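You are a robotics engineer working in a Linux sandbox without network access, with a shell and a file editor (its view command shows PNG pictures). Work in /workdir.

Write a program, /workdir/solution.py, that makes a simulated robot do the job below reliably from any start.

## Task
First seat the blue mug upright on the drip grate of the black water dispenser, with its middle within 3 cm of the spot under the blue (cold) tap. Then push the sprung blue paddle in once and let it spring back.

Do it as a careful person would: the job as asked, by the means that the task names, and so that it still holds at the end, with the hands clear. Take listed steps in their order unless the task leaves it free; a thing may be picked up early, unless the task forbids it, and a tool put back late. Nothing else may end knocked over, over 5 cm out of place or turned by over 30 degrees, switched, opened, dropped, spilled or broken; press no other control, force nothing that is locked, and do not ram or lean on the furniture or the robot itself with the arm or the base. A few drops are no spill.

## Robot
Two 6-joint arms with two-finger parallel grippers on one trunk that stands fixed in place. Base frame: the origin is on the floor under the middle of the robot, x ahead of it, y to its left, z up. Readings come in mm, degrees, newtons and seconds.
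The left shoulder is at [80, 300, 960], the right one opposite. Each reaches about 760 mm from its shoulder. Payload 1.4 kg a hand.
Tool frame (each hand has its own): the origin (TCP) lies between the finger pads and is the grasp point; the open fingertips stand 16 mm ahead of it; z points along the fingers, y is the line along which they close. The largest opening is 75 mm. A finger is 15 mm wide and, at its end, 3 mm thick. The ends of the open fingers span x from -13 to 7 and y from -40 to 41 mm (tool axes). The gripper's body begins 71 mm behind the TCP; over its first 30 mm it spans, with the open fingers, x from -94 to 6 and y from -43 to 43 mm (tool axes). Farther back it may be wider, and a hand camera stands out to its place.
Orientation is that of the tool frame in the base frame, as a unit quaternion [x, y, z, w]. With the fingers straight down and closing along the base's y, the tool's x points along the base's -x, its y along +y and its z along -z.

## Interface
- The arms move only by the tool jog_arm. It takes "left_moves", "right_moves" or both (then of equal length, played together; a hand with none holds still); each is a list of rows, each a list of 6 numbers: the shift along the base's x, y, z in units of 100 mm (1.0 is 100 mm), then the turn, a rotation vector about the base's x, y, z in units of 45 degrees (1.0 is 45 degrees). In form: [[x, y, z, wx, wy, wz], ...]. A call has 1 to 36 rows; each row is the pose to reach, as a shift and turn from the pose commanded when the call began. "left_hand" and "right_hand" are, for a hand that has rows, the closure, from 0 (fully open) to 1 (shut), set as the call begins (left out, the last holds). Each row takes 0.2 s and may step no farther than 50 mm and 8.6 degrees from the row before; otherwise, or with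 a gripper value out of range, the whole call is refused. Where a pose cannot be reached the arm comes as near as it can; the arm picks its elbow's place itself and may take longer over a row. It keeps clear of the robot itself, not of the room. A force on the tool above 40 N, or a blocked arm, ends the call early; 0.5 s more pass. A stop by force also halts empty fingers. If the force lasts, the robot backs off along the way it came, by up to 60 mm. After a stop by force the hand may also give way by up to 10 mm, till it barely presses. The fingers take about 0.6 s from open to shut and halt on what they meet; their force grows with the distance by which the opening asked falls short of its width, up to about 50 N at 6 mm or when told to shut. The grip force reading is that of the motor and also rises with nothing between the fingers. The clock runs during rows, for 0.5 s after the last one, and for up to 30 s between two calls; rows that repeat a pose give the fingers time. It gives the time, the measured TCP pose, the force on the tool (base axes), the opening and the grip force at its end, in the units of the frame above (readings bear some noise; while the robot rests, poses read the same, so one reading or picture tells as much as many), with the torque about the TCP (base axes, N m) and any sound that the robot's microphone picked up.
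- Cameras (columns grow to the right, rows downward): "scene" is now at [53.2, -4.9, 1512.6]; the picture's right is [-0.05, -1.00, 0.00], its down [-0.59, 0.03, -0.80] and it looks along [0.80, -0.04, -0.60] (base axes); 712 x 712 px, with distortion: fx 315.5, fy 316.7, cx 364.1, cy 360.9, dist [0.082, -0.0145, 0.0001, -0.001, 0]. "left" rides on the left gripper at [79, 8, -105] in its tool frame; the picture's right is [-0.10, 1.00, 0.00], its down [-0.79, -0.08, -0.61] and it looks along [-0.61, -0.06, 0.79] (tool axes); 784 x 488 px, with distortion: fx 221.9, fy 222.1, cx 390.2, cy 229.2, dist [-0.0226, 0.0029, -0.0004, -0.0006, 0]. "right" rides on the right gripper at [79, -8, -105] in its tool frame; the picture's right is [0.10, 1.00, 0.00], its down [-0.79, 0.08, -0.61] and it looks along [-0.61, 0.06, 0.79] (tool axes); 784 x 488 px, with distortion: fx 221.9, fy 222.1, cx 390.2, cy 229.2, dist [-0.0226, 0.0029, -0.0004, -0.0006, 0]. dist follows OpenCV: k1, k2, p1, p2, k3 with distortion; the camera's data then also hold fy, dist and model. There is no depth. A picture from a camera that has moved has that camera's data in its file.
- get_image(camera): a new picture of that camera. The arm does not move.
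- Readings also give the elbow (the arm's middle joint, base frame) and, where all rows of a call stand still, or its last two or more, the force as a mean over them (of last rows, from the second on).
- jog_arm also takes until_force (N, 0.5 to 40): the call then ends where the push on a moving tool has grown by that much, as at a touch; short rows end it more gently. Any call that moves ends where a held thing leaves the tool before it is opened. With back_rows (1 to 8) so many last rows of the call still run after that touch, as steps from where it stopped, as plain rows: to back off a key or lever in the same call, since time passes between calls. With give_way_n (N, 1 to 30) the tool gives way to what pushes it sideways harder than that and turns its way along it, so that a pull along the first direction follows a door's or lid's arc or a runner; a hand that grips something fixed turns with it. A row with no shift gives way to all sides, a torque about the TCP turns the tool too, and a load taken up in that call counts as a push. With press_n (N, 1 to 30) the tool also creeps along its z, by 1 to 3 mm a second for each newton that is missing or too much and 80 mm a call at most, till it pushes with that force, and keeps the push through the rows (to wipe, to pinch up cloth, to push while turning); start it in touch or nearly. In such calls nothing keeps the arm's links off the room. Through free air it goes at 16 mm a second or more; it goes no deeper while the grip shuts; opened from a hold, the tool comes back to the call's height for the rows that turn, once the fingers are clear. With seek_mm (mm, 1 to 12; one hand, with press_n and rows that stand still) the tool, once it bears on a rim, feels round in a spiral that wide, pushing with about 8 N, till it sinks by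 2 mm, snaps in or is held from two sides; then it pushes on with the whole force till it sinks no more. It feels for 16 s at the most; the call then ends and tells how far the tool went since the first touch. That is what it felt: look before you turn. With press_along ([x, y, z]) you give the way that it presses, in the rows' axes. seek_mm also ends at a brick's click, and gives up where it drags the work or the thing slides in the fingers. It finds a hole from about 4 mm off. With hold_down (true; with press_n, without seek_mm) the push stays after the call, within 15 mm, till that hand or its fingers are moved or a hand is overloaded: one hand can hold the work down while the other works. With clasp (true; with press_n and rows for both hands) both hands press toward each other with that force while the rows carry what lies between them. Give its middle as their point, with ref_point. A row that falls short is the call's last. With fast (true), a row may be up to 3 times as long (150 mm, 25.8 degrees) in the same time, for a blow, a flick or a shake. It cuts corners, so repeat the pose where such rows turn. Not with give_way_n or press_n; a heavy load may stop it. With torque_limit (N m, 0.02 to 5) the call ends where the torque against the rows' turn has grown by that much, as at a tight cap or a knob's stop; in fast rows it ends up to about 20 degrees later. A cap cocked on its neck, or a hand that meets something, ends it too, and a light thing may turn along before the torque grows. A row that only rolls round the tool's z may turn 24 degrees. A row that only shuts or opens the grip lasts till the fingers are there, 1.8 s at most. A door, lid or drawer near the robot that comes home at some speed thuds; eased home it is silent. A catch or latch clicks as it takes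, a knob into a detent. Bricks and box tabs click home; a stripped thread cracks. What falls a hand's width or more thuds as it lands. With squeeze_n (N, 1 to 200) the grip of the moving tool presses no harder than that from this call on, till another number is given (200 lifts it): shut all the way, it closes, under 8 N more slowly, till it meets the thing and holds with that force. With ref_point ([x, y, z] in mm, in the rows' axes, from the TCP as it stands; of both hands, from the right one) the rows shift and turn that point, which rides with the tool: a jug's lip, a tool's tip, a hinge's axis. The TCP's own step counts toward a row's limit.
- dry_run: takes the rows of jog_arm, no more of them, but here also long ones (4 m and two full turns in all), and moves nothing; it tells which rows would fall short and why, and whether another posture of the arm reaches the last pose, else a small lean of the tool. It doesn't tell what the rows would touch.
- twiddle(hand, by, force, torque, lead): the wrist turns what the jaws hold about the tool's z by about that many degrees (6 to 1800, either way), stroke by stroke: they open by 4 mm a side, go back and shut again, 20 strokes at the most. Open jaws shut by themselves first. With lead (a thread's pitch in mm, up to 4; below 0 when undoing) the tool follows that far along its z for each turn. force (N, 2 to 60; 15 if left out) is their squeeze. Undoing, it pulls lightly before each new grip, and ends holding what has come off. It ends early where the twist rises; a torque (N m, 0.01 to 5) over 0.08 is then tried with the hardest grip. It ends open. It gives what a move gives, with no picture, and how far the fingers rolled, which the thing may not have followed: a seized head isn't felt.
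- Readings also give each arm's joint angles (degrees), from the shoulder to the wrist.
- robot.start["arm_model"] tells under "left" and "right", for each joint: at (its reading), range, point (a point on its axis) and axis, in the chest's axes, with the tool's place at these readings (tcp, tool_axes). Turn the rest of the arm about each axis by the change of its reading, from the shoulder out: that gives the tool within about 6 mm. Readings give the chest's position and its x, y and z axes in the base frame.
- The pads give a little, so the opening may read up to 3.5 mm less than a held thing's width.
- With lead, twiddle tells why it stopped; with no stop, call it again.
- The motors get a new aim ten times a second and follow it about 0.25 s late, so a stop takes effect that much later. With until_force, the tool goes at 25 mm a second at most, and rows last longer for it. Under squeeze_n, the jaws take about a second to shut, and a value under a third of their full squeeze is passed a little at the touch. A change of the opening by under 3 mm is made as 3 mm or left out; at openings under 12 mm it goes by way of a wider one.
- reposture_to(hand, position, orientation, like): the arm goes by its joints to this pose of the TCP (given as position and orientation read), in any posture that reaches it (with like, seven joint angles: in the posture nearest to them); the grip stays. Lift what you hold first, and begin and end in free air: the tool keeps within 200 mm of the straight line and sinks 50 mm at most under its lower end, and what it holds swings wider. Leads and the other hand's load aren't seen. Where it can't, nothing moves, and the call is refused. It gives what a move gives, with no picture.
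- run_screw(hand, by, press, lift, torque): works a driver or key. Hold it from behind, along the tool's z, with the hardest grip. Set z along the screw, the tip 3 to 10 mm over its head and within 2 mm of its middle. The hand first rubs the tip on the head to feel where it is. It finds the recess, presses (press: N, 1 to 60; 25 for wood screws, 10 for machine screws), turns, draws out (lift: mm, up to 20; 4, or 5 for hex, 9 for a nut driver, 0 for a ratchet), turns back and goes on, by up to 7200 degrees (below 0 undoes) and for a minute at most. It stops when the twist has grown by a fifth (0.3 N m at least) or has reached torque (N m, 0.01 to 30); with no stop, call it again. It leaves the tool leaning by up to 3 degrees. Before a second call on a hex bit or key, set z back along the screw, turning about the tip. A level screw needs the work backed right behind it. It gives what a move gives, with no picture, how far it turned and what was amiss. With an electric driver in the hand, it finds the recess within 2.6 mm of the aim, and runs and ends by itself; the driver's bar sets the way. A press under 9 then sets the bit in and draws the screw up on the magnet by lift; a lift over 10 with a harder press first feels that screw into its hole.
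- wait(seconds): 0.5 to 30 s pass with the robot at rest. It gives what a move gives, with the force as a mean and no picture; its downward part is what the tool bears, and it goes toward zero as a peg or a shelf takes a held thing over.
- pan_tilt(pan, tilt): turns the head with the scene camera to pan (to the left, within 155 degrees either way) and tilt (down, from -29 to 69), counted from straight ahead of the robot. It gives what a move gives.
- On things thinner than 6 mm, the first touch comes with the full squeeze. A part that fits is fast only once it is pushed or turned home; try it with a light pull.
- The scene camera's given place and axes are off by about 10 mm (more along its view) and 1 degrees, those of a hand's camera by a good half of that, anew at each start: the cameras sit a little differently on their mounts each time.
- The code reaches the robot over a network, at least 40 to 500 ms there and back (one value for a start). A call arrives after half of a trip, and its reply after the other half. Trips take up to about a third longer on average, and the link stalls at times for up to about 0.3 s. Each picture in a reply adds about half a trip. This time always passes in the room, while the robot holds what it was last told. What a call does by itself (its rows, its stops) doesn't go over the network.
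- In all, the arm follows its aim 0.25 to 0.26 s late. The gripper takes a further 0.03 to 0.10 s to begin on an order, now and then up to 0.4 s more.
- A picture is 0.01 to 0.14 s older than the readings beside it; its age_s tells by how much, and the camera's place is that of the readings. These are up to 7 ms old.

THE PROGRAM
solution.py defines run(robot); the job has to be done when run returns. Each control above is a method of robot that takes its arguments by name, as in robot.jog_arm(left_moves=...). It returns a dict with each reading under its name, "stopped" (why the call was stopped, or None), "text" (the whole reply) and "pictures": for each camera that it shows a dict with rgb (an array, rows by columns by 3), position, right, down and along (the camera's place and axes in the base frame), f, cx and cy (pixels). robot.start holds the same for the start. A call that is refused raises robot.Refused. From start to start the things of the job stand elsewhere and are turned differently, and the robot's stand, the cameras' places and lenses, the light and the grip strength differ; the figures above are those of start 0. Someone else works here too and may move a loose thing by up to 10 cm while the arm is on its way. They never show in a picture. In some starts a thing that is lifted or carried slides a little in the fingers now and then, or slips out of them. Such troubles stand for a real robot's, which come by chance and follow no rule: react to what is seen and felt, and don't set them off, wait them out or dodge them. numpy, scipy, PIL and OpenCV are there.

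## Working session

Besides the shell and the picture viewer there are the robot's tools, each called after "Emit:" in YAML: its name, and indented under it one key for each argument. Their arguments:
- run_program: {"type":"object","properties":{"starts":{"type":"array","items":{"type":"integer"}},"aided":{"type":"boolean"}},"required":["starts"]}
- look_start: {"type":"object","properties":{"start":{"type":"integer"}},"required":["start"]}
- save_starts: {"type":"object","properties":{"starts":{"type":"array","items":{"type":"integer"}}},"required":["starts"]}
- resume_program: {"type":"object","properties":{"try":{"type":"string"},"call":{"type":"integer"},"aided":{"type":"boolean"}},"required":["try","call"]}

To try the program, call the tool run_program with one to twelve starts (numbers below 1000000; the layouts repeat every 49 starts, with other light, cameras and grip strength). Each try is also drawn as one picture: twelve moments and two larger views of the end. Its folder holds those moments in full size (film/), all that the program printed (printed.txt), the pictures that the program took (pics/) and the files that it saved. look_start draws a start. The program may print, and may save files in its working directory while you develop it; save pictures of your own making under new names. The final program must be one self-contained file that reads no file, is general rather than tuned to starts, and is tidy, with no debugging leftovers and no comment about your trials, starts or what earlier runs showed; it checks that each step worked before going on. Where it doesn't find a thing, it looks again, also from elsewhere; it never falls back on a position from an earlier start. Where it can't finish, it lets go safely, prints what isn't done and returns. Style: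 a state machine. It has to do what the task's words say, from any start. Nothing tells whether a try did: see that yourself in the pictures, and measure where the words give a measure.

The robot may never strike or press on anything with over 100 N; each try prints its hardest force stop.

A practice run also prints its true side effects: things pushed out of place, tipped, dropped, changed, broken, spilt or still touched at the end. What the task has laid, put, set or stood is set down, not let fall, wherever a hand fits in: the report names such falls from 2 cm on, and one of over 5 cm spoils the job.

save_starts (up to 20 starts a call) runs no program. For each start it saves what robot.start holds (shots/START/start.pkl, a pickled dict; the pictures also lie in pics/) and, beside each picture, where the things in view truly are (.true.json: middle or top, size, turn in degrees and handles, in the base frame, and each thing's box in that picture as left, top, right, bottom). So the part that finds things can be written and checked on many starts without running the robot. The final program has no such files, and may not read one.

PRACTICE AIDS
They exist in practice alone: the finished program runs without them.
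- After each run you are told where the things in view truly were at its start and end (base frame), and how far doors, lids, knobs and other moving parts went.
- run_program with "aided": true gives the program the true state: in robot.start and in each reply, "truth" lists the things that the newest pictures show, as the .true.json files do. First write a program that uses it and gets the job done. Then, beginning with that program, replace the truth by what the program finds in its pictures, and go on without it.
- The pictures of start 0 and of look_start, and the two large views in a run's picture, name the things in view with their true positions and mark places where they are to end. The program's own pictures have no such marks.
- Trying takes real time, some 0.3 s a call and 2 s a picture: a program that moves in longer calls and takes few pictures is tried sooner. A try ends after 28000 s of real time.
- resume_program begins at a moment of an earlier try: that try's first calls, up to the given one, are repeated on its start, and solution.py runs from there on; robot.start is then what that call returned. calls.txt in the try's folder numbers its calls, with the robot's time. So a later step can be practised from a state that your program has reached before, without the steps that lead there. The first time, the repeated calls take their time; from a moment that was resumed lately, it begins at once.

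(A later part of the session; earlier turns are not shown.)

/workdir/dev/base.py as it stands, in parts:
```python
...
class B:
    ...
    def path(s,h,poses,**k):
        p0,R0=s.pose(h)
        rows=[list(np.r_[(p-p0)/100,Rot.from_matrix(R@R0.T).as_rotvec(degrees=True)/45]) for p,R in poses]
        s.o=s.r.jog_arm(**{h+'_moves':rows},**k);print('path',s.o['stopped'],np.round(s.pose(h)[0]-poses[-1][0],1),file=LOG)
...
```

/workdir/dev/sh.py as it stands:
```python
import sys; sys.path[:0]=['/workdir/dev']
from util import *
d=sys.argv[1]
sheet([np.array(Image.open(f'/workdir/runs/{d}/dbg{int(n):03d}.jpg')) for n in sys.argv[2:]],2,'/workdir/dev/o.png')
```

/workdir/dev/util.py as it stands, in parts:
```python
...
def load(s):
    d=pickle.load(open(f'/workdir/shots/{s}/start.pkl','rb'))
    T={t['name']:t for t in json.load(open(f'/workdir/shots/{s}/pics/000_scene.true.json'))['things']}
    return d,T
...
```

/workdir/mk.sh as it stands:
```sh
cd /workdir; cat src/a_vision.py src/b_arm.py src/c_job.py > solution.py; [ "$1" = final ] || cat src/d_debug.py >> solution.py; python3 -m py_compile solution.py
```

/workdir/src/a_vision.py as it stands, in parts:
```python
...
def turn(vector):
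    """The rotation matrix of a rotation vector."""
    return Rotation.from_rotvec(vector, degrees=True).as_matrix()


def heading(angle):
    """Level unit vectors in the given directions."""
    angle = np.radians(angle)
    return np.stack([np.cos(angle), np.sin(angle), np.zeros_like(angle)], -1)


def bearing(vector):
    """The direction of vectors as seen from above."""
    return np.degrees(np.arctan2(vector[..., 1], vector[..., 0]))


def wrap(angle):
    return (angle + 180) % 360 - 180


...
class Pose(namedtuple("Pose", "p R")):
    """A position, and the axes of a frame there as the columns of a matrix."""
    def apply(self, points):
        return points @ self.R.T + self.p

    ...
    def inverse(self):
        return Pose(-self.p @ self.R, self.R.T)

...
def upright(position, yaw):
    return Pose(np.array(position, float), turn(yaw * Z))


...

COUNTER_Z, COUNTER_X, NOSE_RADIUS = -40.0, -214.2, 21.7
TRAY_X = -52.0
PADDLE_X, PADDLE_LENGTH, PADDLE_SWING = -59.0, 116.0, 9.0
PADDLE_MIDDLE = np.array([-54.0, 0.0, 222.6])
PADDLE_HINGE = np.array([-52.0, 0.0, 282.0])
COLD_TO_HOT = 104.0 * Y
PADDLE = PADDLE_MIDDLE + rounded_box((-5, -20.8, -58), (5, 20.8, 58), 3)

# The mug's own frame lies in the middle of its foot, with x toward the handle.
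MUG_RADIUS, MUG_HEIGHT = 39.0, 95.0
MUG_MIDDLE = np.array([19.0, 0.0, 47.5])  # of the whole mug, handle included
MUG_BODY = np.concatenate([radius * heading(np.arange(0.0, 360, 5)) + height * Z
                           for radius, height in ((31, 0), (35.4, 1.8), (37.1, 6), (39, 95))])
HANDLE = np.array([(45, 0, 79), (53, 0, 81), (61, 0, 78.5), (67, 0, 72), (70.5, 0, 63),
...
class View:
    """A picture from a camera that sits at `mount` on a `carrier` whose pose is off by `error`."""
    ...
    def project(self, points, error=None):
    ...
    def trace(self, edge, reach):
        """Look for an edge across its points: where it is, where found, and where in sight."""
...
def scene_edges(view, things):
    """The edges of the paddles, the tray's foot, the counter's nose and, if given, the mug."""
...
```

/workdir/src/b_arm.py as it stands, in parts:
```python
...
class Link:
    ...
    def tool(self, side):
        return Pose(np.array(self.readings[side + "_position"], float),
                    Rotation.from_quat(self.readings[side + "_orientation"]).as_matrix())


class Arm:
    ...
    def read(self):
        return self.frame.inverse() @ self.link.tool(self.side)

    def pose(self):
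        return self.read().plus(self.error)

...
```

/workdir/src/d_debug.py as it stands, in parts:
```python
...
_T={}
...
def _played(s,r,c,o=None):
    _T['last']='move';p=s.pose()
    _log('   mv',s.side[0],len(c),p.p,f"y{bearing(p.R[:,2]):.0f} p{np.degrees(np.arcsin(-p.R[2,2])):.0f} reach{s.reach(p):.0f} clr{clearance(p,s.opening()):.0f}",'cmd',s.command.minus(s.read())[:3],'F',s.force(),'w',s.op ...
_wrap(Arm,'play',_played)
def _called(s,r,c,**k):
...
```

```bash
cd /workdir; grep -v ' fit ' runs/011_start0/log.txt | cut -c1-200 | sed 's/  */ /g; s/ pad-0.0//' | tail -n +8; grep -v ' mv ' runs/011_start12/log.txt | head -22| cut -c1-200
```

```text
[12.3] STATE turn_mug left (np.float64(-89.18131288285196), 0.45, (55, 20), 14) | true [-169.1 104.2] z-40 a-90 tilt0
[15.8] mv l 13 [-207.7 -17.1 49.6] y34 p14 reach-3 clr80 cmd [ 2.4 -1.8 -4.3] F [-7.1 9.8 -2.5] w 75.0 
[15.8] see True [-136.7 48.9 -40. ] a-91 lean0.0 e [ 6. 10.9 -23. 1. 1.8 -0.2] | true [-135.2 52.3] z-40 a-90 tilt0
[15.8] STATE look_again left | true [-135.2 52.3] z-40 a-90 tilt0
[17.7] !! None ["left hand out of reach, approached as far as the arm can: row 5 (row 5: the arm can't take that pose from this posture; short by 5.0 mm and 0.0 degrees)"]
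[17.7] STATE recover left | true [-135.2 52.3] z-40 a-90 tilt0
[17.7] STATE look_again left | true [-135.2 52.3] z-40 a-90 tilt0
[18.6] !! None ["left hand out of reach, approached as far as the arm can: row 1 (row 1: the arm can't take that pose from this posture; short by 9.0 mm and 0.0 degrees)"]
[18.6] STATE recover left | true [-135.2 52.3] z-40 a-90 tilt0
[18.6] STATE look_again left | true [-135.2 52.3] z-40 a-90 tilt0
[19.4] !! None ["left hand out of reach, approached as far as the arm can: row 1 (row 1: the arm can't take that pose from this posture; short by 11.0 mm and 0.0 degrees)"]
[19.4] STATE recover left | true [-135.2 52.3] z-40 a-90 tilt0
[19.4] STATE look_again left | true [-135.2 52.3] z-40 a-90 tilt0
[20.2] !! None ["left hand out of reach, approached as far as the arm can: row 1 (row 1: the arm can't take that pose from this posture; short by 8.0 mm and 0.0 degrees)"]
[20.2] STATE recover left | true [-135.2 52.3] z-40 a-90 tilt0
[20.2] STATE look_again left | true [-135.2 52.3] z-40 a-90 tilt0
[21.1] !! None ["left hand out of reach, approached as far as the arm can: row 1 (row 1: the arm can't take that pose from this posture; short by 9.0 mm and 0.0 degrees)"]
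[21.1] STATE recover left | true [-135.2 52.3] z-40 a-90 tilt0
[21.1] STATE search left | true [-135.2 52.3] z-40 a-90 tilt0
[25.3] mv l 18 [-467.4 423.9 122. ] y32 p39 reach70 clr268 cmd [ 0.6 1.8 -7. ] F [-1.6 -1.4 -3.6] w 75.0 
[25.3] STATE decide left | true [-135.2 52.3] z-40 a-90 tilt0
[30.5] mv r 15 [-254.5 -66.7 114. ] y30 p23 reach148 clr140 cmd [1.3 3.7 1. ] F [-5.4 -4.3 -3.6] w 75.0 
[30.5] locate right [ 0.7 3.1 -28.6 0.2 2.8 -1. ] True
[30.5] STATE turn_mug right (np.float64(-75.60508687010571), 0.25, (35, 5), 30) | true [-135.2 52.3] z-40 a-90 tilt0
[33.2] mv r 8 [-147.2 -75.3 63. ] y55 p30 reach30 clr43 cmd [ 2.8 0.4 -2.5] F [-11.2 -3.1 -5.6] w 75.0 
[33.2] see True [-136.6 48.2 -40. ] a-91 lean0.0 e [ -2.5 6.4 -23.4 -0.6 4.4 -1.2] | true [-135.2 52.3] z-40 a-90 tilt0
[35.1] mv r 3 [-138. -61.8 41.6] y53 p30 reach37 clr46 cmd [ 0.2 2.3 -8.6] F [-6.6 -1.8 0.3] w 0.0 
[35.9] mv r 1 [-137.8 -59.3 30.1] y54 p30 reach37 clr36 cmd [ 0.2 2.1 -5.6] F [-6.8 -3.2 -0.9] w 0.0 
[37.5] mv r 5 [-117.6 -30.3 9.7] y54 p30 reach20 clr16 cmd [ 0.5 0.9 -5.2] F [-10.1 -3.5 -2.2] w 0.0 
[37.5] see True [-133.9 55. -40. ] a-89 lean0.0 e [ 0.7 7.7 -26. -0.4 4.6 -1.2] | true [-135.2 52.3] z-40 a-90 tilt0
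[38.6] mv r 1 [-111.7 -25.3 14.2] y54 p30 reach15 clr19 cmd [-0. 2.1 -6.4] F [2.3 0.7 0.8] w 0.0 
[44.9] mv r 28 [-200.1 61.4 7.7] y10 p31 reach41 clr36 cmd [ 1.2 -2.4 0.1] F [-3.1 -3.9 -0.6] w 0.0 
[46.5] mv r 5 [-245.7 49.8 49.1] y11 p31 reach58 clr80 cmd [-4.1 -1.4 3.7] F [6.1 5.7 0. ] w 0.0 
[48.9] mv r 3 [-245.2 49.1 48.2] y11 p31 reach57 clr78 cmd [-4.6 -0.7 4.6] F [-0.2 -1.9 -0.3] w 75.0 
[48.9] see True [-140.9 89.9 -40. ] a-165 lean0.0 e [ 0.7 3.1 -26.4 -0.6 2. -1. ] | true [-138.7 90.5] z-40 a-165 tilt0
[48.9] STATE decide right | true [-138.7 90.5] z-40 a-165 tilt0
[48.9] STATE grasp right | true [-138.7 90.5] z-40 a-165 tilt0
[50.9] mv r 2 [-255.6 58.4 40. ] y15 p20 reach92 clr73 cmd [-2. -0.4 8. ] F [5. 6.7 0.5] w 75.0 
[50.9] see True [-140.6 90.1 -40. ] a-165 lean0.0 e [ 1.2 3.6 -28. -0.8 2. -1.2] | true [-138.7 90.5] z-40 a-165 tilt0
[53.2] mv r 7 [-207.6 72.9 23. ] y15 p13 reach94 clr53 cmd [ 2.2 0.1 -5. ] F [-6.4 -5.5 -0.7] w 75.0 
[53.2] see True [-139.7 89.7 -40. ] a-166 lean0.0 e [ -0.2 6. -28.6 -0.4 1.9 -0.6] | true [-138.7 90.5] z-40 a-165 tilt0
[54.6] mv r 2 [-199.5 76.3 18. ] y15 p13 reach89 clr48 cmd [ 2.8 -1.3 -5. ] F [-4.5 -5.1 0. ] w 75.0 
[55.4] mv r 1 [-198.7 75.1 18.2] y15 p13 reach90 clr49 cmd [ 2.6 -1.5 -5.2] F [-2.7 -3.6 -0.4] w 75.0 
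[55.4] see True [-139.4 91.9 -40. ] a-165 lean0.0 e [ -0.1 7.2 -28.6 -0.7 2.2 -1.2] | true [-138.7 90.5] z-40 a-165 tilt0
[57.4] mv r 3 [-198.2 75.8 17.8] y14 p13 reach87 clr48 cmd [ 2.3 -1. -4.8] F [-4.1 -3. 0.4] w 12.9 
[57.4] STATE lift right | true [-138.8 90.8] z-40 a-164 tilt0
[59.2] mv r 6 [-199. 75.1 21.9] y15 p13 reach87 clr52 cmd [ 3.6 -0.6 34.9] F [ 4.8 3.3 -5.6] w 12.9 | true [-138.9 91.1] z-41 a-163 tilt2
[60.0] mv r 1 [-198.5 74.3 21.4] y15 p13 reach87 clr52 cmd [ 3.1 0.2 35.4] F [ 4.9 4.7 -4.2] w 12.9 | true [-138.9 91.1] z-41 a-163 tilt2
[61.0] mv r 2 [-199.8 73.4 22.6] y15 p14 reach87 clr53 cmd [ 4.6 2.7 44.6] F [-0.3 -0.6 -5.7] w 12.9 | true [-140.9 90.1] z-41 a-163 tilt2
[61.9] mv r 1 [-200. 75.8 27.4] y15 p14 reach84 clr58 cmd [ 6.4 2.7 49. ] F [ 3.6 4.1 -3.2] w 12.9 | true [-139.9 91.1] z-37 a-163 tilt2
[61.9] hold True [-144.8 86.9 -34.1] a-164 lean2.3 inhand [ 4.5 0.3 0.7 0.4 0.9 -0.4] e [ 1.4 4.9 -31.9 -0.6 2.3 -0.6] | true [-139.9 91.1] z-37 a-163 tilt2
[61.9] STATE carry right [2. 3. 0.] a-160 lean0.0 | true [-139.9 91.1] z-37 a-163 tilt2
[63.4] mv r 1 [-189.9 72.3 25.9] y21 p15 reach82 clr56 cmd [ 7.4 2.8 53. ] F [-1.9 -1.9 -5.4] w 12.9 | true [-135.5 95.5] z-38 a-159 tilt3
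[64.2] mv r 1 [-187.4 72.4 31.3] y21 p15 reach80 clr62 cmd [ 7.7 2.9 55.9] F [-0.1 -0.2 -4.4] w 12.9 | true [-132.6 96.9] z-32 a-158 tilt2
[65.8] mv r 5 [-174.9 -14.9 39.7] y20 p15 reach119 clr63 cmd [ 5.2 1.3 47.5] F [ 7.5 4.3 -1.4] w 12.9 | true [-119.4 9. ] z-22 a-159 tilt2
[66.6] mv r 1 [-177.3 -16.4 35.4] y21 p15 reach122 clr64 cmd [ 5.4 1.2 46.4] F [ 4.8 3.2 -4.6] w 12.9 | true [-122.4 6.9] z-27 a-159 tilt3
[66.6] hold True [-127.2 3.2 -24.2] a-160 lean1.3 inhand [ 5.3 0.1 0.8 0.3 0.6 -0.6] e [ 1.3 4.7 -32.5 0.1 2.5 -0.3] | true [-122.4 6.9] z-27 a-159 tilt3
[68.0] mv r 2 [-166.3 -16. 69.7] y21 p14 reach100 clr70 cmd [ 5. 0.7 47.5] F [-5.4 -2.7 -6.7] w 12.9 | true [-111.4 9.3] z9 a-159 tilt2
[68.0] hold True [-116.7 3.8 9.8] a-160 lean1.7 inhand [ 5.9 0.1 0.1 0.3 0. -0.5] e [ 1.3 4.6 -33.1 0.7 2.9 -0.4] | true [-112.4 9.3] z9 a-159 tilt2
[70.0] mv r 5 [-130.5 -16.8 78.2] y21 p14 reach72 clr54 cmd [ 8.3 1.9 38.7] F [-8.6 -4.4 -6.8] w 12.9 | true [-75.4 8.6] z20 a-159 tilt2
[70.8] mv r 1 [-127.4 -16.1 68.7] y21 p15 reach70 clr46 cmd [ 8.3 1.8 39.3] F [-4.7 -2.6 -3.4] w 12.9 | true [-72.4 9.7] z9 a-159 tilt3
[72.4] mv r 5 [-87.2 -17. 69.1] y21 p14 reach40 clr38 cmd [ 7. 2.6 39.2] F [-11.5 -5.5 -5.5] w 12.9 | true [-31.4 9.1] z10 a-159 tilt2
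[74.1] mv r 5 [-46.4 -15.8 69.9] y21 p14 reach7 clr16 cmd [ 5.1 1.2 38.7] F [-14.6 -7.6 -6.9] w 12.9 | true [ 9.6 10.5] z11 a-159 tilt2
[74.9] mv r 1 [-46.7 -15.5 59.6] y21 p14 reach10 clr16 cmd [ 2.3 0.2 49. ] F [11.9 6.3 -0.7] w 12.9 | true [ 9.6 10.5] z-1 a-159 tilt2
[75.9] mv r 2 [-48.1 -15.8 61.3] y21 p14 reach10 clr17 cmd [ 0.8 -0.4 57.6] F [ 7.3 4.6 -1.7] w 12.9 | true [ 7.6 10.5] z0 a-159 tilt2
[75.9] hold True [1.7 7.4 1.9] a-160 lean0.8 inhand [ 5.5 -0.1 0.6 0.2 -0. 0.9] e [ -0.8 8.6 -35. 1.3 1.8 -1.7] | true [ 7.6 10.5] z0 a-159 tilt2
[77.0] mv r 1 [-52.8 -14.8 63.7] y20 p14 reach12 clr23 cmd [ 4.7 -0.5 54.6] F [ 4.5 2.8 -4.4] w 12.9 | true [4.7 8.4] z3 a-159 tilt3
[77.8] mv r 1 [-51.3 -15.2 88.1] y19 p12 reach8 clr24 cmd [ 5.6 -0.8 35.8] F [-9.7 -4.1 -6.3] w 12.9 | true [6.7 7.4] z33 a-159 tilt1
[78.9] mv r 2 [-50.6 -16. 69.9] y20 p14 reach10 clr21 cmd [ 5.9 -0.3 39. ] F [ 8.9 5.4 -0.1] w 12.9 | true [6.7 6.4] z11 a-159 tilt2
[78.9] STATE set_down right | true [6.7 6.4] z11 a-159 tilt2
[80.4] mv r 3 [-46.9 -14. 56.5] y20 p13 reach15 clr20 cmd [ 2.2 -2.3 40.4] F [16.7 8.2 0.8] w 12.9 | true [11.7 8.6] z-1 a-159 tilt1
[82.4] mv r 7 [-49.7 -13. 52.6] y20 p12 reach18 clr18 cmd [-0.6 -2.5 0.7] F [-9.9 -4.9 -2.8] w 12.9 | true [9.7 7.5] z0 a-159 tilt1
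[83.2] mv r 1 [-49.6 -12.3 52.2] y20 p12 reach19 clr17 cmd [-0.2 -0.6 0.4] F [-9.7 -4.4 -1.8] w 12.9 | true [9.7 8.5] z0 a-159 tilt0
[84.6] mv r 3 [-49. -12.9 50.7] y20 p12 reach18 clr16 cmd [-0.7 -0. 1.9] F [6.4 2.9 0.4] w 36.0 
[84.6] STATE look_again right | true [9.7 8.5] z0 a-159 tilt0
[86.0] mv r 4 [-102.8 -34.5 43.1] y20 p13 reach73 clr10 cmd [-2.8 1.3 7.6] F [7.4 3.2 0.9] w 36.0 
[87.0] mv r 2 [-129.9 -45.8 68.9] y20 p26 reach43 clr49 cmd [-1.1 1.1 9.2] F [ 1.2 0.4 -1.8] w 75.0 
[87.0] see True [3.9 6.1 0. ] a-159 lean0.0 e [ -1.5 4.8 -25.4 -0.1 3.9 -1.4] | true [9.7 8.5] z0 a-159 tilt0
[87.0] STATE decide right | true [9.7 8.5] z0 a-159 tilt0
[87.0] STATE aim right | true [9.7 8.5] z0 a-159 tilt0
[91.5] mv r 18 [-438.6 -463.2 112. ] y-28 p40 reach72 clr240 cmd [ 0.8 -0.7 3. ] F [-0.2 0.8 -2.6] w 75.0 
[95.8] mv l 18 [-155.6 5.5 196.8] y-15 p-16 reach82 clr69 cmd [ 5.9 -1.3 -13.7] F [-6.9 2.9 -1. ] w 75.0 
[95.8] paddle 0.0 tip [-77.5 -3.4 6.7] F [-6.9 2.9 -1. ] e [ 9.4 6.3 -30. 0.9 3.2 -0.7]
[97.8] mv l 6 [-89.7 4.2 197.8] y-15 p-15 reach62 clr13 cmd [ 5. 0. -14.7] F [-8.9 4.3 -2.9] w 0.0 
[97.8] paddle 0.0 tip [-15. -0.2 14.8] F [-8.9 4.3 -2.9] e [ 9.4 6.3 -30.3 0.6 3.6 -0.6]
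[99.0] mv l 2 [-84.3 3. 183.4] y-15 p-14 reach60 clr8 cmd [ 4.7 1.3 -15.1] F [-7.5 3.5 -0.8] w 0.0 
[99.0] STATE push left | true [9.7 8.5] z0 a-159 tilt0
[99.0] paddle -0.4 tip [-10.7 -0.9 -0.2] F [-7.5 3.5 -0.8] e [ 8.4 6.7 -30.7 0.4 3.9 -1. ]
[101.8] !! stopped in row 8 (left hand): the force on the tool passed its limit at 40 N (the readings are from after the stop); the commanded pose is now the measured one ['heard: thud', 'stopped in
[101.8] STATE release left | true [9.7 8.5] z0 a-159 tilt0
[103.4] mv l 4 [-79.3 3.2 171. ] y-16 p-13 reach59 clr3 cmd [-5.4 1. 12. ] F [ 7. -4. -1.1] w 0.0 
[104.8] mv l 4 [-144.2 4.7 174.1] y-16 p-13 reach87 clr68 cmd [-5.5 -0.5 8.9] F [ 8.3 -4.8 0.6] w 0.0 
[104.8] paddle -0.2 tip [-67.5 2.4 -9.7] F [ 8.3 -4.8 0.6] e [ 10.4 8.6 -31.3 0.7 3.7 -0.5]
[104.8] STATE search left | true [9.7 8.5] z0 a-159 tilt0
[109.2] mv l 18 [-466.5 427.6 112.1] y31 p40 reach69 clr262 cmd [-0.4 -1.9 2.9] F [-0.7 -0.1 -2.7] w 74.7 
[109.2] STATE decide left | true [9.7 8.5] z0 a-159 tilt0
[109.2] STATE finish left | true [9.7 8.5] z0 a-159 tilt0
[109.2] END [9. 8.5 0. ] a-158 lean0.0 | true [9.7 8.5] z0 a-159 tilt0 cpu 7
[0.0] STATE survey None  | true [-130.4 -359.3] z-40 a-90 tilt0 pad-0.0
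[7.7] STATE search right  | true [-130.4 -359.3] z-40 a-90 tilt0 pad-0.0
[7.7]    fit 1 cold1.00/1.00 hot1.00/1.00 tray1.00/1.00 nose1.00/1.00
[7.7]    fit 2 cold1.00/1.00 hot1.00/1.00 tray1.00/1.00 nose1.00/1.00 mug0.91/1.00
[7.7] STATE decide right  | true [-130.4 -359.3] z-40 a-90 tilt0 pad-0.0
[14.2]    fit 3 cold1.00/1.00 hot1.00/1.00 tray0.77/1.00 nose0.20/0.20
[14.2]  locate right [-2.5  1.5  6.8 -1.6 -1.1 -0.8] True
[14.2] STATE turn_mug right (np.float64(-90.85478427249046), 0.12, (75, 20), 30) | true [-130.4 -359.3] z-40 a-90 tilt0 pad-0.0
[18.3]    fit 4 cold1.00/1.00 hot1.00/1.00 tray0.87/1.00 nose0.13/0.13 mug0.85/0.93
[18.3]  see True [-128.8 -361.6  -40. ] a-91 lean0.0 e [ 3.   4.5  7.9 -1.6  0.1 -0.4] | true [-130.4 -359.3] z-40 a-90 tilt0 pad-0.0
[22.9]    fit 5 cold0.66/1.00 hot0.80/1.00 tray0.47/1.00 nose0.38/0.38 mug0.62/0.92
[22.9]  see True [-129.6 -361.8  -40. ] a1 lean0.0 e [ 2.2  2.1  6.6 -1.9  0.3 -0.7] | true [-130.4 -359.3] z-40 a-90 tilt0 pad-0.0
[22.9] STATE look_again right  | true [-130.4 -359.3] z-40 a-90 tilt0 pad-0.0
[26.1]    fit 6 cold0.32/0.34 hot0.74/0.74 tray1.00/1.00 nose0.37/0.37 mug0.63/0.86
[26.1]  see True [-127.5 -357.6  -40. ] a-90 lean0.0 e [ 5.1  6.1  6.9 -1.7  0.5 -0.6] | true [-130.4 -359.3] z-40 a-90 tilt0 pad-0.0
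[26.1] STATE decide right  | true [-130.4 -359.3] z-40 a-90 tilt0 pad-0.0
[26.1] STATE turn_mug right (np.float64(-90.33002563327625), 0.12, (75, 20), 30) | true [-130.4 -359.3] z-40 a-90 tilt0 pad-0.0
[30.1]    fit 7 cold0.94/0.94 hot1.00/1.00 tray0.90/1.00 nose0.17/0.17 mug0.84/0.92
[30.1]  see True [-128.8 -360.   -40. ] a-91 lean0.0 e [ 3.2  5.6  8.1 -1.6  0.2 -0.5] | true [-130.4 -359.3] z-40 a-90 tilt0 pad-0.0
[33.8]    fit 8 cold0.78/1.00 hot0.80/1.00 tray0.67/1.00 nose0.38/0.38 mug0.62/0.88
[33.8]  see True [-129.2 -361.3  -40. ] a-0 lean0.0 e [ 2.5  1.9  6.7 -1.8  0.2 -0.6] | true [-130.4 -359.3] z-40 a-90 tilt0 pad-0.0
[33.8] STATE look_again right  | true [-130.4 -359.3] z-40 a-90 tilt0 pad-0.0
```

```bash
cd /workdir; python3 dev/sh.py 011_start12 4 5;  grep -v ' fit ' runs/011_start39/log.txt | cut -c1-200 | sed 's/  */ /g; s/ pad-0.0//' | grep -A12 'STATE push';  grep -v ' fit ' runs/011_start4/log.txt | cut -c1-200 | sed 's/  */ /g; s/ pad-0.0//' | grep -A9 'STATE push'
```

```text
[85.7] STATE push right | true [17.3 -2.9] z0 a-179 tilt0
[85.7] paddle -1.1 tip [-11.7 0.8 0.5] F [-7.2 -7. -3.4] e [11.7 -7.2 -5.3 -4.9 1.9 -0.4]
[88.3] mv r 8 [-62.4 2. 186.4] y-1 p-6 reach64 clr-15 cmd [10.2 0.5 -4.1] F [-18. -10.6 -4.8] w 0.0 
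[88.3] paddle 5.1 tip [11.5 1.5 0.9] F [-18. -10.6 -4.8] e [10.4 -7.2 -5.3 -4.7 1.9 -0.5] 0 pad6.4
[89.8] !! None ['heard: thud']
[89.8] mv r 2 [-60.3 1.8 186.5] y-2 p-6 reach63 clr-17 cmd [13.6 0.7 -4.3] F [-16.1 -7.4 -2.1] w 0.0 
[89.8] paddle 7.6 tip [15.2 1.4 1. ] F [-16.1 -7.4 -2.1] e [10.7 -6.9 -5.4 -4.7 2. -0.3] 0 pad8.6
[89.8] STATE release right | true [17.3 -2.9] z0 a-179 tilt0 pad8.6
[92.0] mv r 6 [-81. 0.9 172.7] y-1 p-7 reach63 clr4 cmd [-4.3 -0.9 12. ] F [4.3 4.4 0.8] w 0.0 
[93.4] mv r 4 [-145.6 3.8 180.6] y0 p-7 reach53 clr69 cmd [-4.7 -3.8 4.1] F [4.4 3. 0.2] w 0.0 
[93.4] paddle -5.3 tip [-69.1 4.8 -4.8] F [4.4 3. 0.2] e [11.9 -5.6 -6.1 -4.6 1.5 -1.5]
[93.4] STATE search right | true [17.3 -2.9] z0 a-179 tilt0
[97.8] mv r 17 [-313.3 -435. 114.6] y-24 p40 reach71 clr160 cmd [-2.8 0.9 0.4] F [-1.5 1.9 -3. ] w 74.9 
[93.6] STATE push right | true [ 9.9 -2.7] z0 a-180 tilt0
[93.6] paddle 0.2 tip [-9.7 0.9 -0.4] F [-3.8 -1.2 -1.5] e [23.4 11.1 -9.1 -0.4 3.5 1.7]
[96.1] mv r 8 [-62.5 0.4 185.3] y-0 p-7 reach108 clr-14 cmd [ 9.3 -0.7 -3.2] F [-15.2 -3.1 -2.4] w 0.0 
[96.1] paddle 7.2 tip [12.5 0. 0.5] F [-15.2 -3.1 -2.4] e [23.2 10.9 -8.7 -0.5 3.6 1.7] 0 pad6.7
[97.4] !! None ['heard: thud']
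[97.4] mv r 2 [-58.6 0.2 185.7] y-0 p-6 reach110 clr-18 cmd [11.3 -0.8 -3.2] F [-20.4 -4.9 -2.6] w 0.0 
[97.4] paddle 9.5 tip [16.1 0. 0.5] F [-20.4 -4.9 -2.6] e [22.6 10.8 -8.6 -0.3 3.5 1.7] 0 pad9.0
[97.4] STATE release right | true [ 9.9 -2.7] z0 a-180 tilt0 pad9.0
[99.5] mv r 6 [-81.7 0.9 175.4] y-0 p-7 reach101 clr5 cmd [-3.5 -0.9 9.4] F [6.4 1.4 0.1] w 0.0 
[101.0] mv r 4 [-146.8 1.3 181.1] y-0 p-7 reach98 clr70 cmd [-3.4 -1.3 3.7] F [5.4 2. 1.5] w 0.0 
```

View /workdir/dev/o.png

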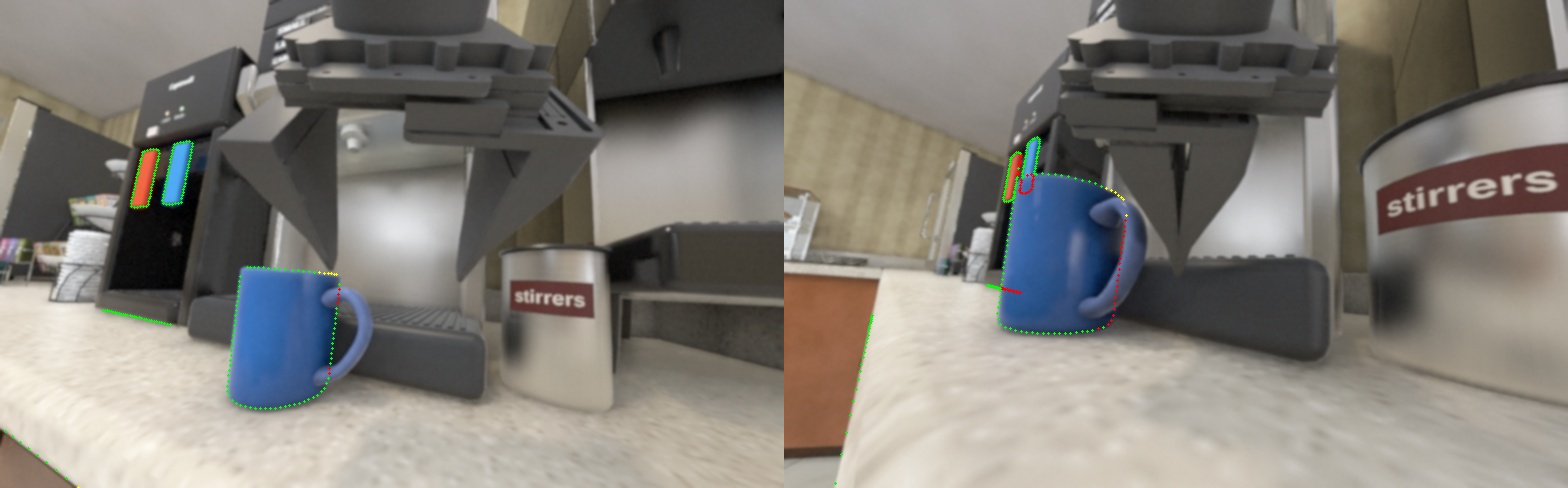

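```bash
cd /workdir; cat > dev/lib.py <<'E'
import sys,os,glob,pickle
sys.path[:0]=['/workdir/dev']
exec(''.join(open(f'/workdir/src/{n}.py').read() for n in('a_vision','b_arm','c_job')))
from util import load,sheet
np.set_printoptions(precision=1,suppress=True,linewidth=200)
def true_mug(T):
    g=T['cold water drip grate'];F=upright(g['top'],g['yaw']+90);m=T['mug'];a=wrap(m['yaw']-g['yaw']-90)
    c=F.inverse().apply(np.array(m['centre']))-19*heading(a);c[2]=m['foot_top_z'][0]-g['top'][2]
    return upright(c,a)
def loadfit(p,final=True):
    d=pickle.load(open(p,'rb'))
    v=View(d['pic'],Pose(*d['carrier']),Pose(*d['mount']),d['e'] if final else d['e0'])
    v.visible=np.unpackbits(d['vis']).reshape(v.grey.shape).astype(np.float32)
    for k in('mug','mug0'): d[k]=d[k] and Pose(*d[k])
    return d,v
E
cat > dev/t3.py <<'E'
from lib import *
from scipy.sparse import lil_matrix
names='Rtop Rbot H Z0 pw pbot ptop pfront pback gap trayx nosex'.split()
runs=sorted(glob.glob('/workdir/runs/011_*'))
data=[]
for ri,r in enumerate(runs):
    for p in sorted(glob.glob(r+'/fit*.pkl'))[:(8 if 'start12' in r else 99)]:
        d,v=loadfit(p)
        if v.grey.shape[0]>600 or d['held']: continue
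        pa=d['T']['cold water paddle']['now']
        th={'paddle':Pose(PADDLE_HINGE,turn(-pa*Y))}
        if d['mug']: th['mug']=d['mug']
        P=[];N=[];U=[];B=[];K=[]
        for n,e in scene_edges(v,th).items():
            u,f,_=v.trace(e,5);pts=e.points[f];b=np.zeros((len(pts),len(names),3))
            if n=='mug':
                l=pts-d['mug'].p;rad=heading(bearing(l));t=l[:,2:]/95
                b[:,0]=rad*t;b[:,1]=rad*(1-t);b[:,2]=Z*t
            elif n in('cold','hot'):
                l=(th['paddle'].inverse().apply(pts)+PADDLE_HINGE if n=='cold' else pts-COLD_TO_HOT)-PADDLE_MIDDLE
                b[:,4]=Y*l[:,1:2]/20.8;b[:,5]=Z*(58-l[:,2:])/116;b[:,6]=Z*(58+l[:,2:])/116
                b[:,8]=X*(5+l[:,:1])/10
                if n=='hot':b[:,9]=Y
            elif n=='tray': b[:,10]=X
            else: b[:,11]=X
            P+=[pts];N+=[e.normals[f]];U+=[u[f]];B+=[b];K+=[n]*len(pts)
        data.append((ri,v,d,np.concatenate(P),np.concatenate(N),np.concatenate(U),np.concatenate(B),np.array(K),p))
ns=len(names);nb=2*len(runs)
def one(x,i):
    ri,v,d,P,N,U,B,K,p=data[i];o=x[ns+nb+8*i:][:8]
    Q=P+np.einsum('k,nkd->nd',x[:ns],B)+(K=='mug')[:,None]*np.r_[o[6:],0]
    r=np.sum((v.project(Q,v.error+o[:6])-U)*N,1)+x[ns+2*ri]*(K=='mug')+x[ns+2*ri+1]*((K=='cold')|(K=='hot'))
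    m=(d['mug'].p[:2]+o[6:]-true_mug(d['T']).p[:2])/3 if d['mug'] else o[6:]
    return np.r_[r,m,o[:3]/10,o[3:6]/4]
for wb in(100,.3):
    f=lambda x:np.concatenate([one(x,i) for i in range(len(data))]+[x[:ns]/3,x[ns:ns+nb]*wb])
    x=np.zeros(ns+nb+8*len(data));S=lil_matrix((len(f(x)),len(x)));S[:,:ns+nb]=1;k=0
    for i in range(len(data)): n=len(one(x,i));S[k:k+n,ns+nb+8*i:ns+nb+8*i+8]=1;k+=n
    s=least_squares(f,x,jac_sparsity=S,loss='soft_l1',f_scale=.5,max_nfev=40)
    print(np.median(abs(f(x))),np.median(abs(s.fun)),dict(zip(names,s.x[:ns].round(1).tolist())),s.x[ns:ns+nb])
E
cd dev; time python3 t3.py
```

```text
0.16779590402967715 0.15986068880436496 {'Rtop': 1.0, 'Rbot': 0.9, 'H': -0.1, 'Z0': 0.0, 'pw': 0.1, 'pbot': 1.7, 'ptop': 1.3, 'pfront': 0.0, 'pback': 0.4, 'gap': 0.1, 'trayx': 3.1, 'nosex': 1.0} [ 0.  0. -0.  0.  0.  0. -0. -0.]
0.16779590402967715 0.14640199848675445 {'Rtop': 0.7, 'Rbot': 0.6, 'H': -0.5, 'Z0': 0.0, 'pw': -0.0, 'pbot': 1.6, 'ptop': 0.9, 'pfront': 0.0, 'pback': 0.2, 'gap': -0.2, 'trayx': 2.5, 'nosex': 0.8} [ 0.5  0.1 -0.6  0.2  0.5  0.2  0.2 -0.1]
real	0m18.524s
user	0m18.084s
sys	0m0.591s
```

```bash
cd /workdir; python3 - <<'E'
p='src/a_vision.py';s=open(p).read()
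s=s.replace("-40.0, -214.2, 21.7","-40.0, -213.5, 21.7").replace("TRAY_X = -52.0","TRAY_X = -50.0")
s=s.replace("[-54.0, 0.0, 222.6]","[-54.0, 0.0, 223.6]").replace("(-5, -20.8, -58), (5, 20.8, 58)","(-5, -20.8, -57.7), (5, 20.8, 57.7)")
s=s.replace("39.0, 95.0","39.7, 94.8").replace("((31, 0), (35.4, 1.8), (37.1, 6), (39, 95))","((32, 0), (36, 1.8), (37.8, 6),\n                                                  (MUG_RADIUS, MUG_HEIGHT))")
open(p,'w').write(s)
p='src/d_debug.py';s=open(p).read()
s=s.replace("    _T['last']='move';p=s.pose()\n","""    _T['last']='move';p=s.pose()
    _M.append((s.side,s.link.readings[s.side+'_joint angles'],tuple(s.frame@s.command),tuple(s.link.tool(s.side)),bool(_J[0].held),s.link.readings['t']));_pk.dump((s.link.robot.start['arm_model'],_M),open('moves.pkl','wb'))
""").replace("_T={}","_T={};_M=[]")
open(p,'w').write(s)
E
sh mk.sh; cat dev/t1.py | head -30
```

```text
import sys,time;sys.path.insert(0,'../src')
from util import load,pickle
from a_vision import *
np.set_printoptions(precision=1,suppress=True,linewidth=150)
XM=pickle.load(open('mounts.pkl','rb'));XM[:,0]+=4.5
A=[];B=[]
for s in range(49):
    d,T=load(s);t=time.time();pic=d['pictures']['scene'];r=find_dispenser(pic);t1=time.time()
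    if r is None: print(s,'no dispenser');continue
    g=T['cold water drip grate'];F=upright(g['top'],g['yaw']+90)
    v=View(pic,r[0].inverse()@camera_pose(pic),error=r[1]);m=find_mug(v,(1,.1));t2=time.time()
    if m is None: print(s,'no mug');continue
    row=np.r_[F.inverse().apply(r[0].p),r[0].minus(F)[5],r[1][3:5],(m.p-F.inverse().apply(np.array(T['mug']['centre']))-19*Y)[:2],bearing(m.R[:,0])+90];A.append(row)
    if abs(row[6:8]).max()>4 or abs(row[8])>5:print(s,row)
    for h in('left','right'):
        tool=Pose(np.array(d[h+'_position']),Rotation.from_quat(d[h+'_orientation']).as_matrix())
        M=find_mount(d['pictures'][h],tool);i=2*s+(h=='right')
        if M is None: print(s,h,'no mount');continue
        e=M.minus(tool.inverse()@camera_pose(d['pictures'][h]));B.append(e)
        if i==38 or abs(e-XM[i-(i>38)]).max()>2.5:print(s,h,e,XM[i-(i>38)])
print(t1-t,t2-t1,time.time()-t2)
print(np.mean(A,0),np.std(A,0),abs(np.array(A)).max(0),np.mean(B,0),np.std(B,0),sep='\n')
```

Emit:
run_program:
  starts: [6,22]
  aided: true

```text
start 6: the program ran to its end; ended at 111 s after 73 calls; force stops 0; side effects: none; picture: runs/012_start6/film.png
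truly, at the start (base frame, mm): mug middle [630.0, -44.0, 969.0], turned -88.0 degrees; cold water drip grate top [781.0, 42.0, 962.0], turned -88.0 degrees; cold water paddle middle [727.0, 40.0, 1185.0], turned to -0.0 degrees (shut 0.0, open 9.0); cup lid middle [750.0, 375.0, 933.0], turned 100.0 degrees; cup lid middle [750.0, 375.0, 942.0], turned 24.0 degrees; cup lid middle [750.0, 375.0, 950.0], turned 136.0 degrees; cup lid middle [750.0, 375.0, 959.0], turned 83.0 degrees; cup lid middle [750.0, 375.0, 968.0], turned 169.0 degrees; cup lid middle [750.0, 375.0, 977.0], turned -158.0 degrees; cup lid middle [750.0, 375.0, 986.0], turned -57.0 degrees; cup lid middle [750.0, 375.0, 995.0], turned -157.0 degrees; cup lid middle [750.0, 375.0, 1004.0], turned -131.0 degrees; cup lid middle [750.0, 375.0, 1013.0], turned 130.0 degrees; cup lid middle [750.0, 375.0, 1022.0], turned -128.0 degrees; cup lid middle [750.0, 375.0, 1031.0], turned 101.0 degrees; cup lid middle [750.0, 375.0, 1039.0], turned 173.0 degrees
truly, at the end (base frame, mm): mug middle [767.0, 43.0, 1009.0], turned 167.0 degrees; cold water drip grate top [781.0, 42.0, 962.0], turned -88.0 degrees; cold water paddle middle [727.0, 40.0, 1185.0], turned to -0.0 degrees (shut 0.0, open 9.0)
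truly, parts that move: cold water paddle turns from 0 (shut) to 9 (open) degrees: -0 at the start, -0 to 9 on the way, -0 at the end; coffee drawer slides from 0 (shut) to 360 (open) mm: 0 at the start, 0 to 0 on the way, 0 at the end; hot water paddle turns from 0 (shut) to 9 (open) degrees: -0 at the start, -0 to -0 on the way, -0 at the end; hot water safety key slides from 0 (shut) to 3 (open) mm: -0 at the start, -0 to -0 on the way, -0 at the end; carafe regular key slides from 0 (shut) to 3 (open) mm: -0 at the start, -0 to -0 on the way, -0 at the end; large regular key slides from 0 (shut) to 3 (open) mm: -0 at the start, -0 to -0 on the way, -0 at the end; small regular key slides from 0 (shut) to 3 (open) mm: -0 at the start, -0 to -0 on the way, -0 at the end; coffee stop key slides from 0 (shut) to 3 (open) mm: -0 at the start, -0 to -0 on the way, -0 at the end
Done: the mug stands under the cold tap, and the paddle was pushed once.

start 22: the program ran to its end; ended at 123 s after 69 calls; force stops 0; side effects: none; picture: runs/012_start22/film.png
truly, at the start (base frame, mm): mug middle [613.0, 54.0, 970.0], turned -90.0 degrees; cold water drip grate top [716.0, 53.0, 962.0], turned -90.0 degrees; cold water paddle middle [662.0, 53.0, 1186.0], turned to -0.0 degrees (shut 0.0, open 9.0); cup lid middle [699.0, 387.0, 933.0], turned 97.0 degrees; cup lid middle [699.0, 387.0, 942.0], turned 22.0 degrees; cup lid middle [699.0, 387.0, 951.0], turned 134.0 degrees; cup lid middle [699.0, 387.0, 960.0], turned 80.0 degrees; cup lid middle [699.0, 387.0, 969.0], turned 166.0 degrees; cup lid middle [699.0, 387.0, 978.0], turned -160.0 degrees; cup lid middle [699.0, 387.0, 987.0], turned -60.0 degrees; cup lid middle [699.0, 387.0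, 995.0], turned -159.0 degrees; cup lid middle [699.0, 387.0, 1004.0], turned -134.0 degrees; cup lid middle [699.0, 387.0, 1013.0], turned 127.0 degrees; cup lid middle [699.0, 387.0, 1022.0], turned -130.0 degrees; cup lid middle [699.0, 387.0, 1031.0], turned 99.0 degrees; cup lid middle [699.0, 387.0, 1040.0], turned 170.0 degrees
truly, at the end (base frame, mm): mug middle [710.0, 61.0, 1010.0], turned -166.0 degrees; cold water paddle middle [662.0, 53.0, 1186.0], turned to -0.0 degrees (shut 0.0, open 9.0); cup lid middle [699.0, 387.0, 1076.0], turned -26.0 degrees; cup lid middle [699.0, 387.0, 1067.0], turned -173.0 degrees; cup lid middle [699.0, 387.0, 1058.0], turned -169.0 degrees; cup lid middle [699.0, 387.0, 1049.0], turned 57.0 degrees; cup lid middle [699.0, 387.0, 1040.0], turned 170.0 degrees; cup lid middle [699.0, 387.0, 1031.0], turned 99.0 degrees; cup lid middle [699.0, 387.0, 1022.0], turned -130.0 degrees; cup lid middle [699.0, 387.0, 1013.0], turned 127.0 degrees; cup lid middle [699.0, 387.0, 1004.0], turned -134.0 degrees; cup lid middle [699.0, 387.0, 995.0], turned -159.0 degrees; cup lid middle [699.0, 387.0, 987.0], turned -60.0 degrees; cup lid middle [699.0, 387.0, 978.0], turned -160.0 degrees; cup lid middle [699.0, 387.0, 969.0], turned 166.0 degrees; stirrer middle [696.0, -550.0, 991.0], turned 117.0 degrees
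truly, parts that move: cold water paddle turns from 0 (shut) to 9 (open) degrees: -0 at the start, -0 to 9 on the way, -0 at the end; coffee drawer slides from 0 (shut) to 360 (open) mm: 0 at the start, 0 to 0 on the way, 0 at the end; hot water paddle turns from 0 (shut) to 9 (open) degrees: -0 at the start, -0 to -0 on the way, -0 at the end; hot water safety key slides from 0 (shut) to 3 (open) mm: -0 at the start, -0 to -0 on the way, -0 at the end; carafe regular key slides from 0 (shut) to 3 (open) mm: -0 at the start, -0 to -0 on the way, -0 at the end; large regular key slides from 0 (shut) to 3 (open) mm: -0 at the start, -0 to -0 on the way, -0 at the end; cup drawer slides from 0 (shut) to 360 (open) mm: 0 at the start, 0 to 0 on the way, 0 at the end; small regular key slides from 0 (shut) to 3 (open) mm: -0 at the start, -0 to -0 on the way, -0 at the end
Done: the mug stands under the cold tap, and the paddle was pushed once.
```

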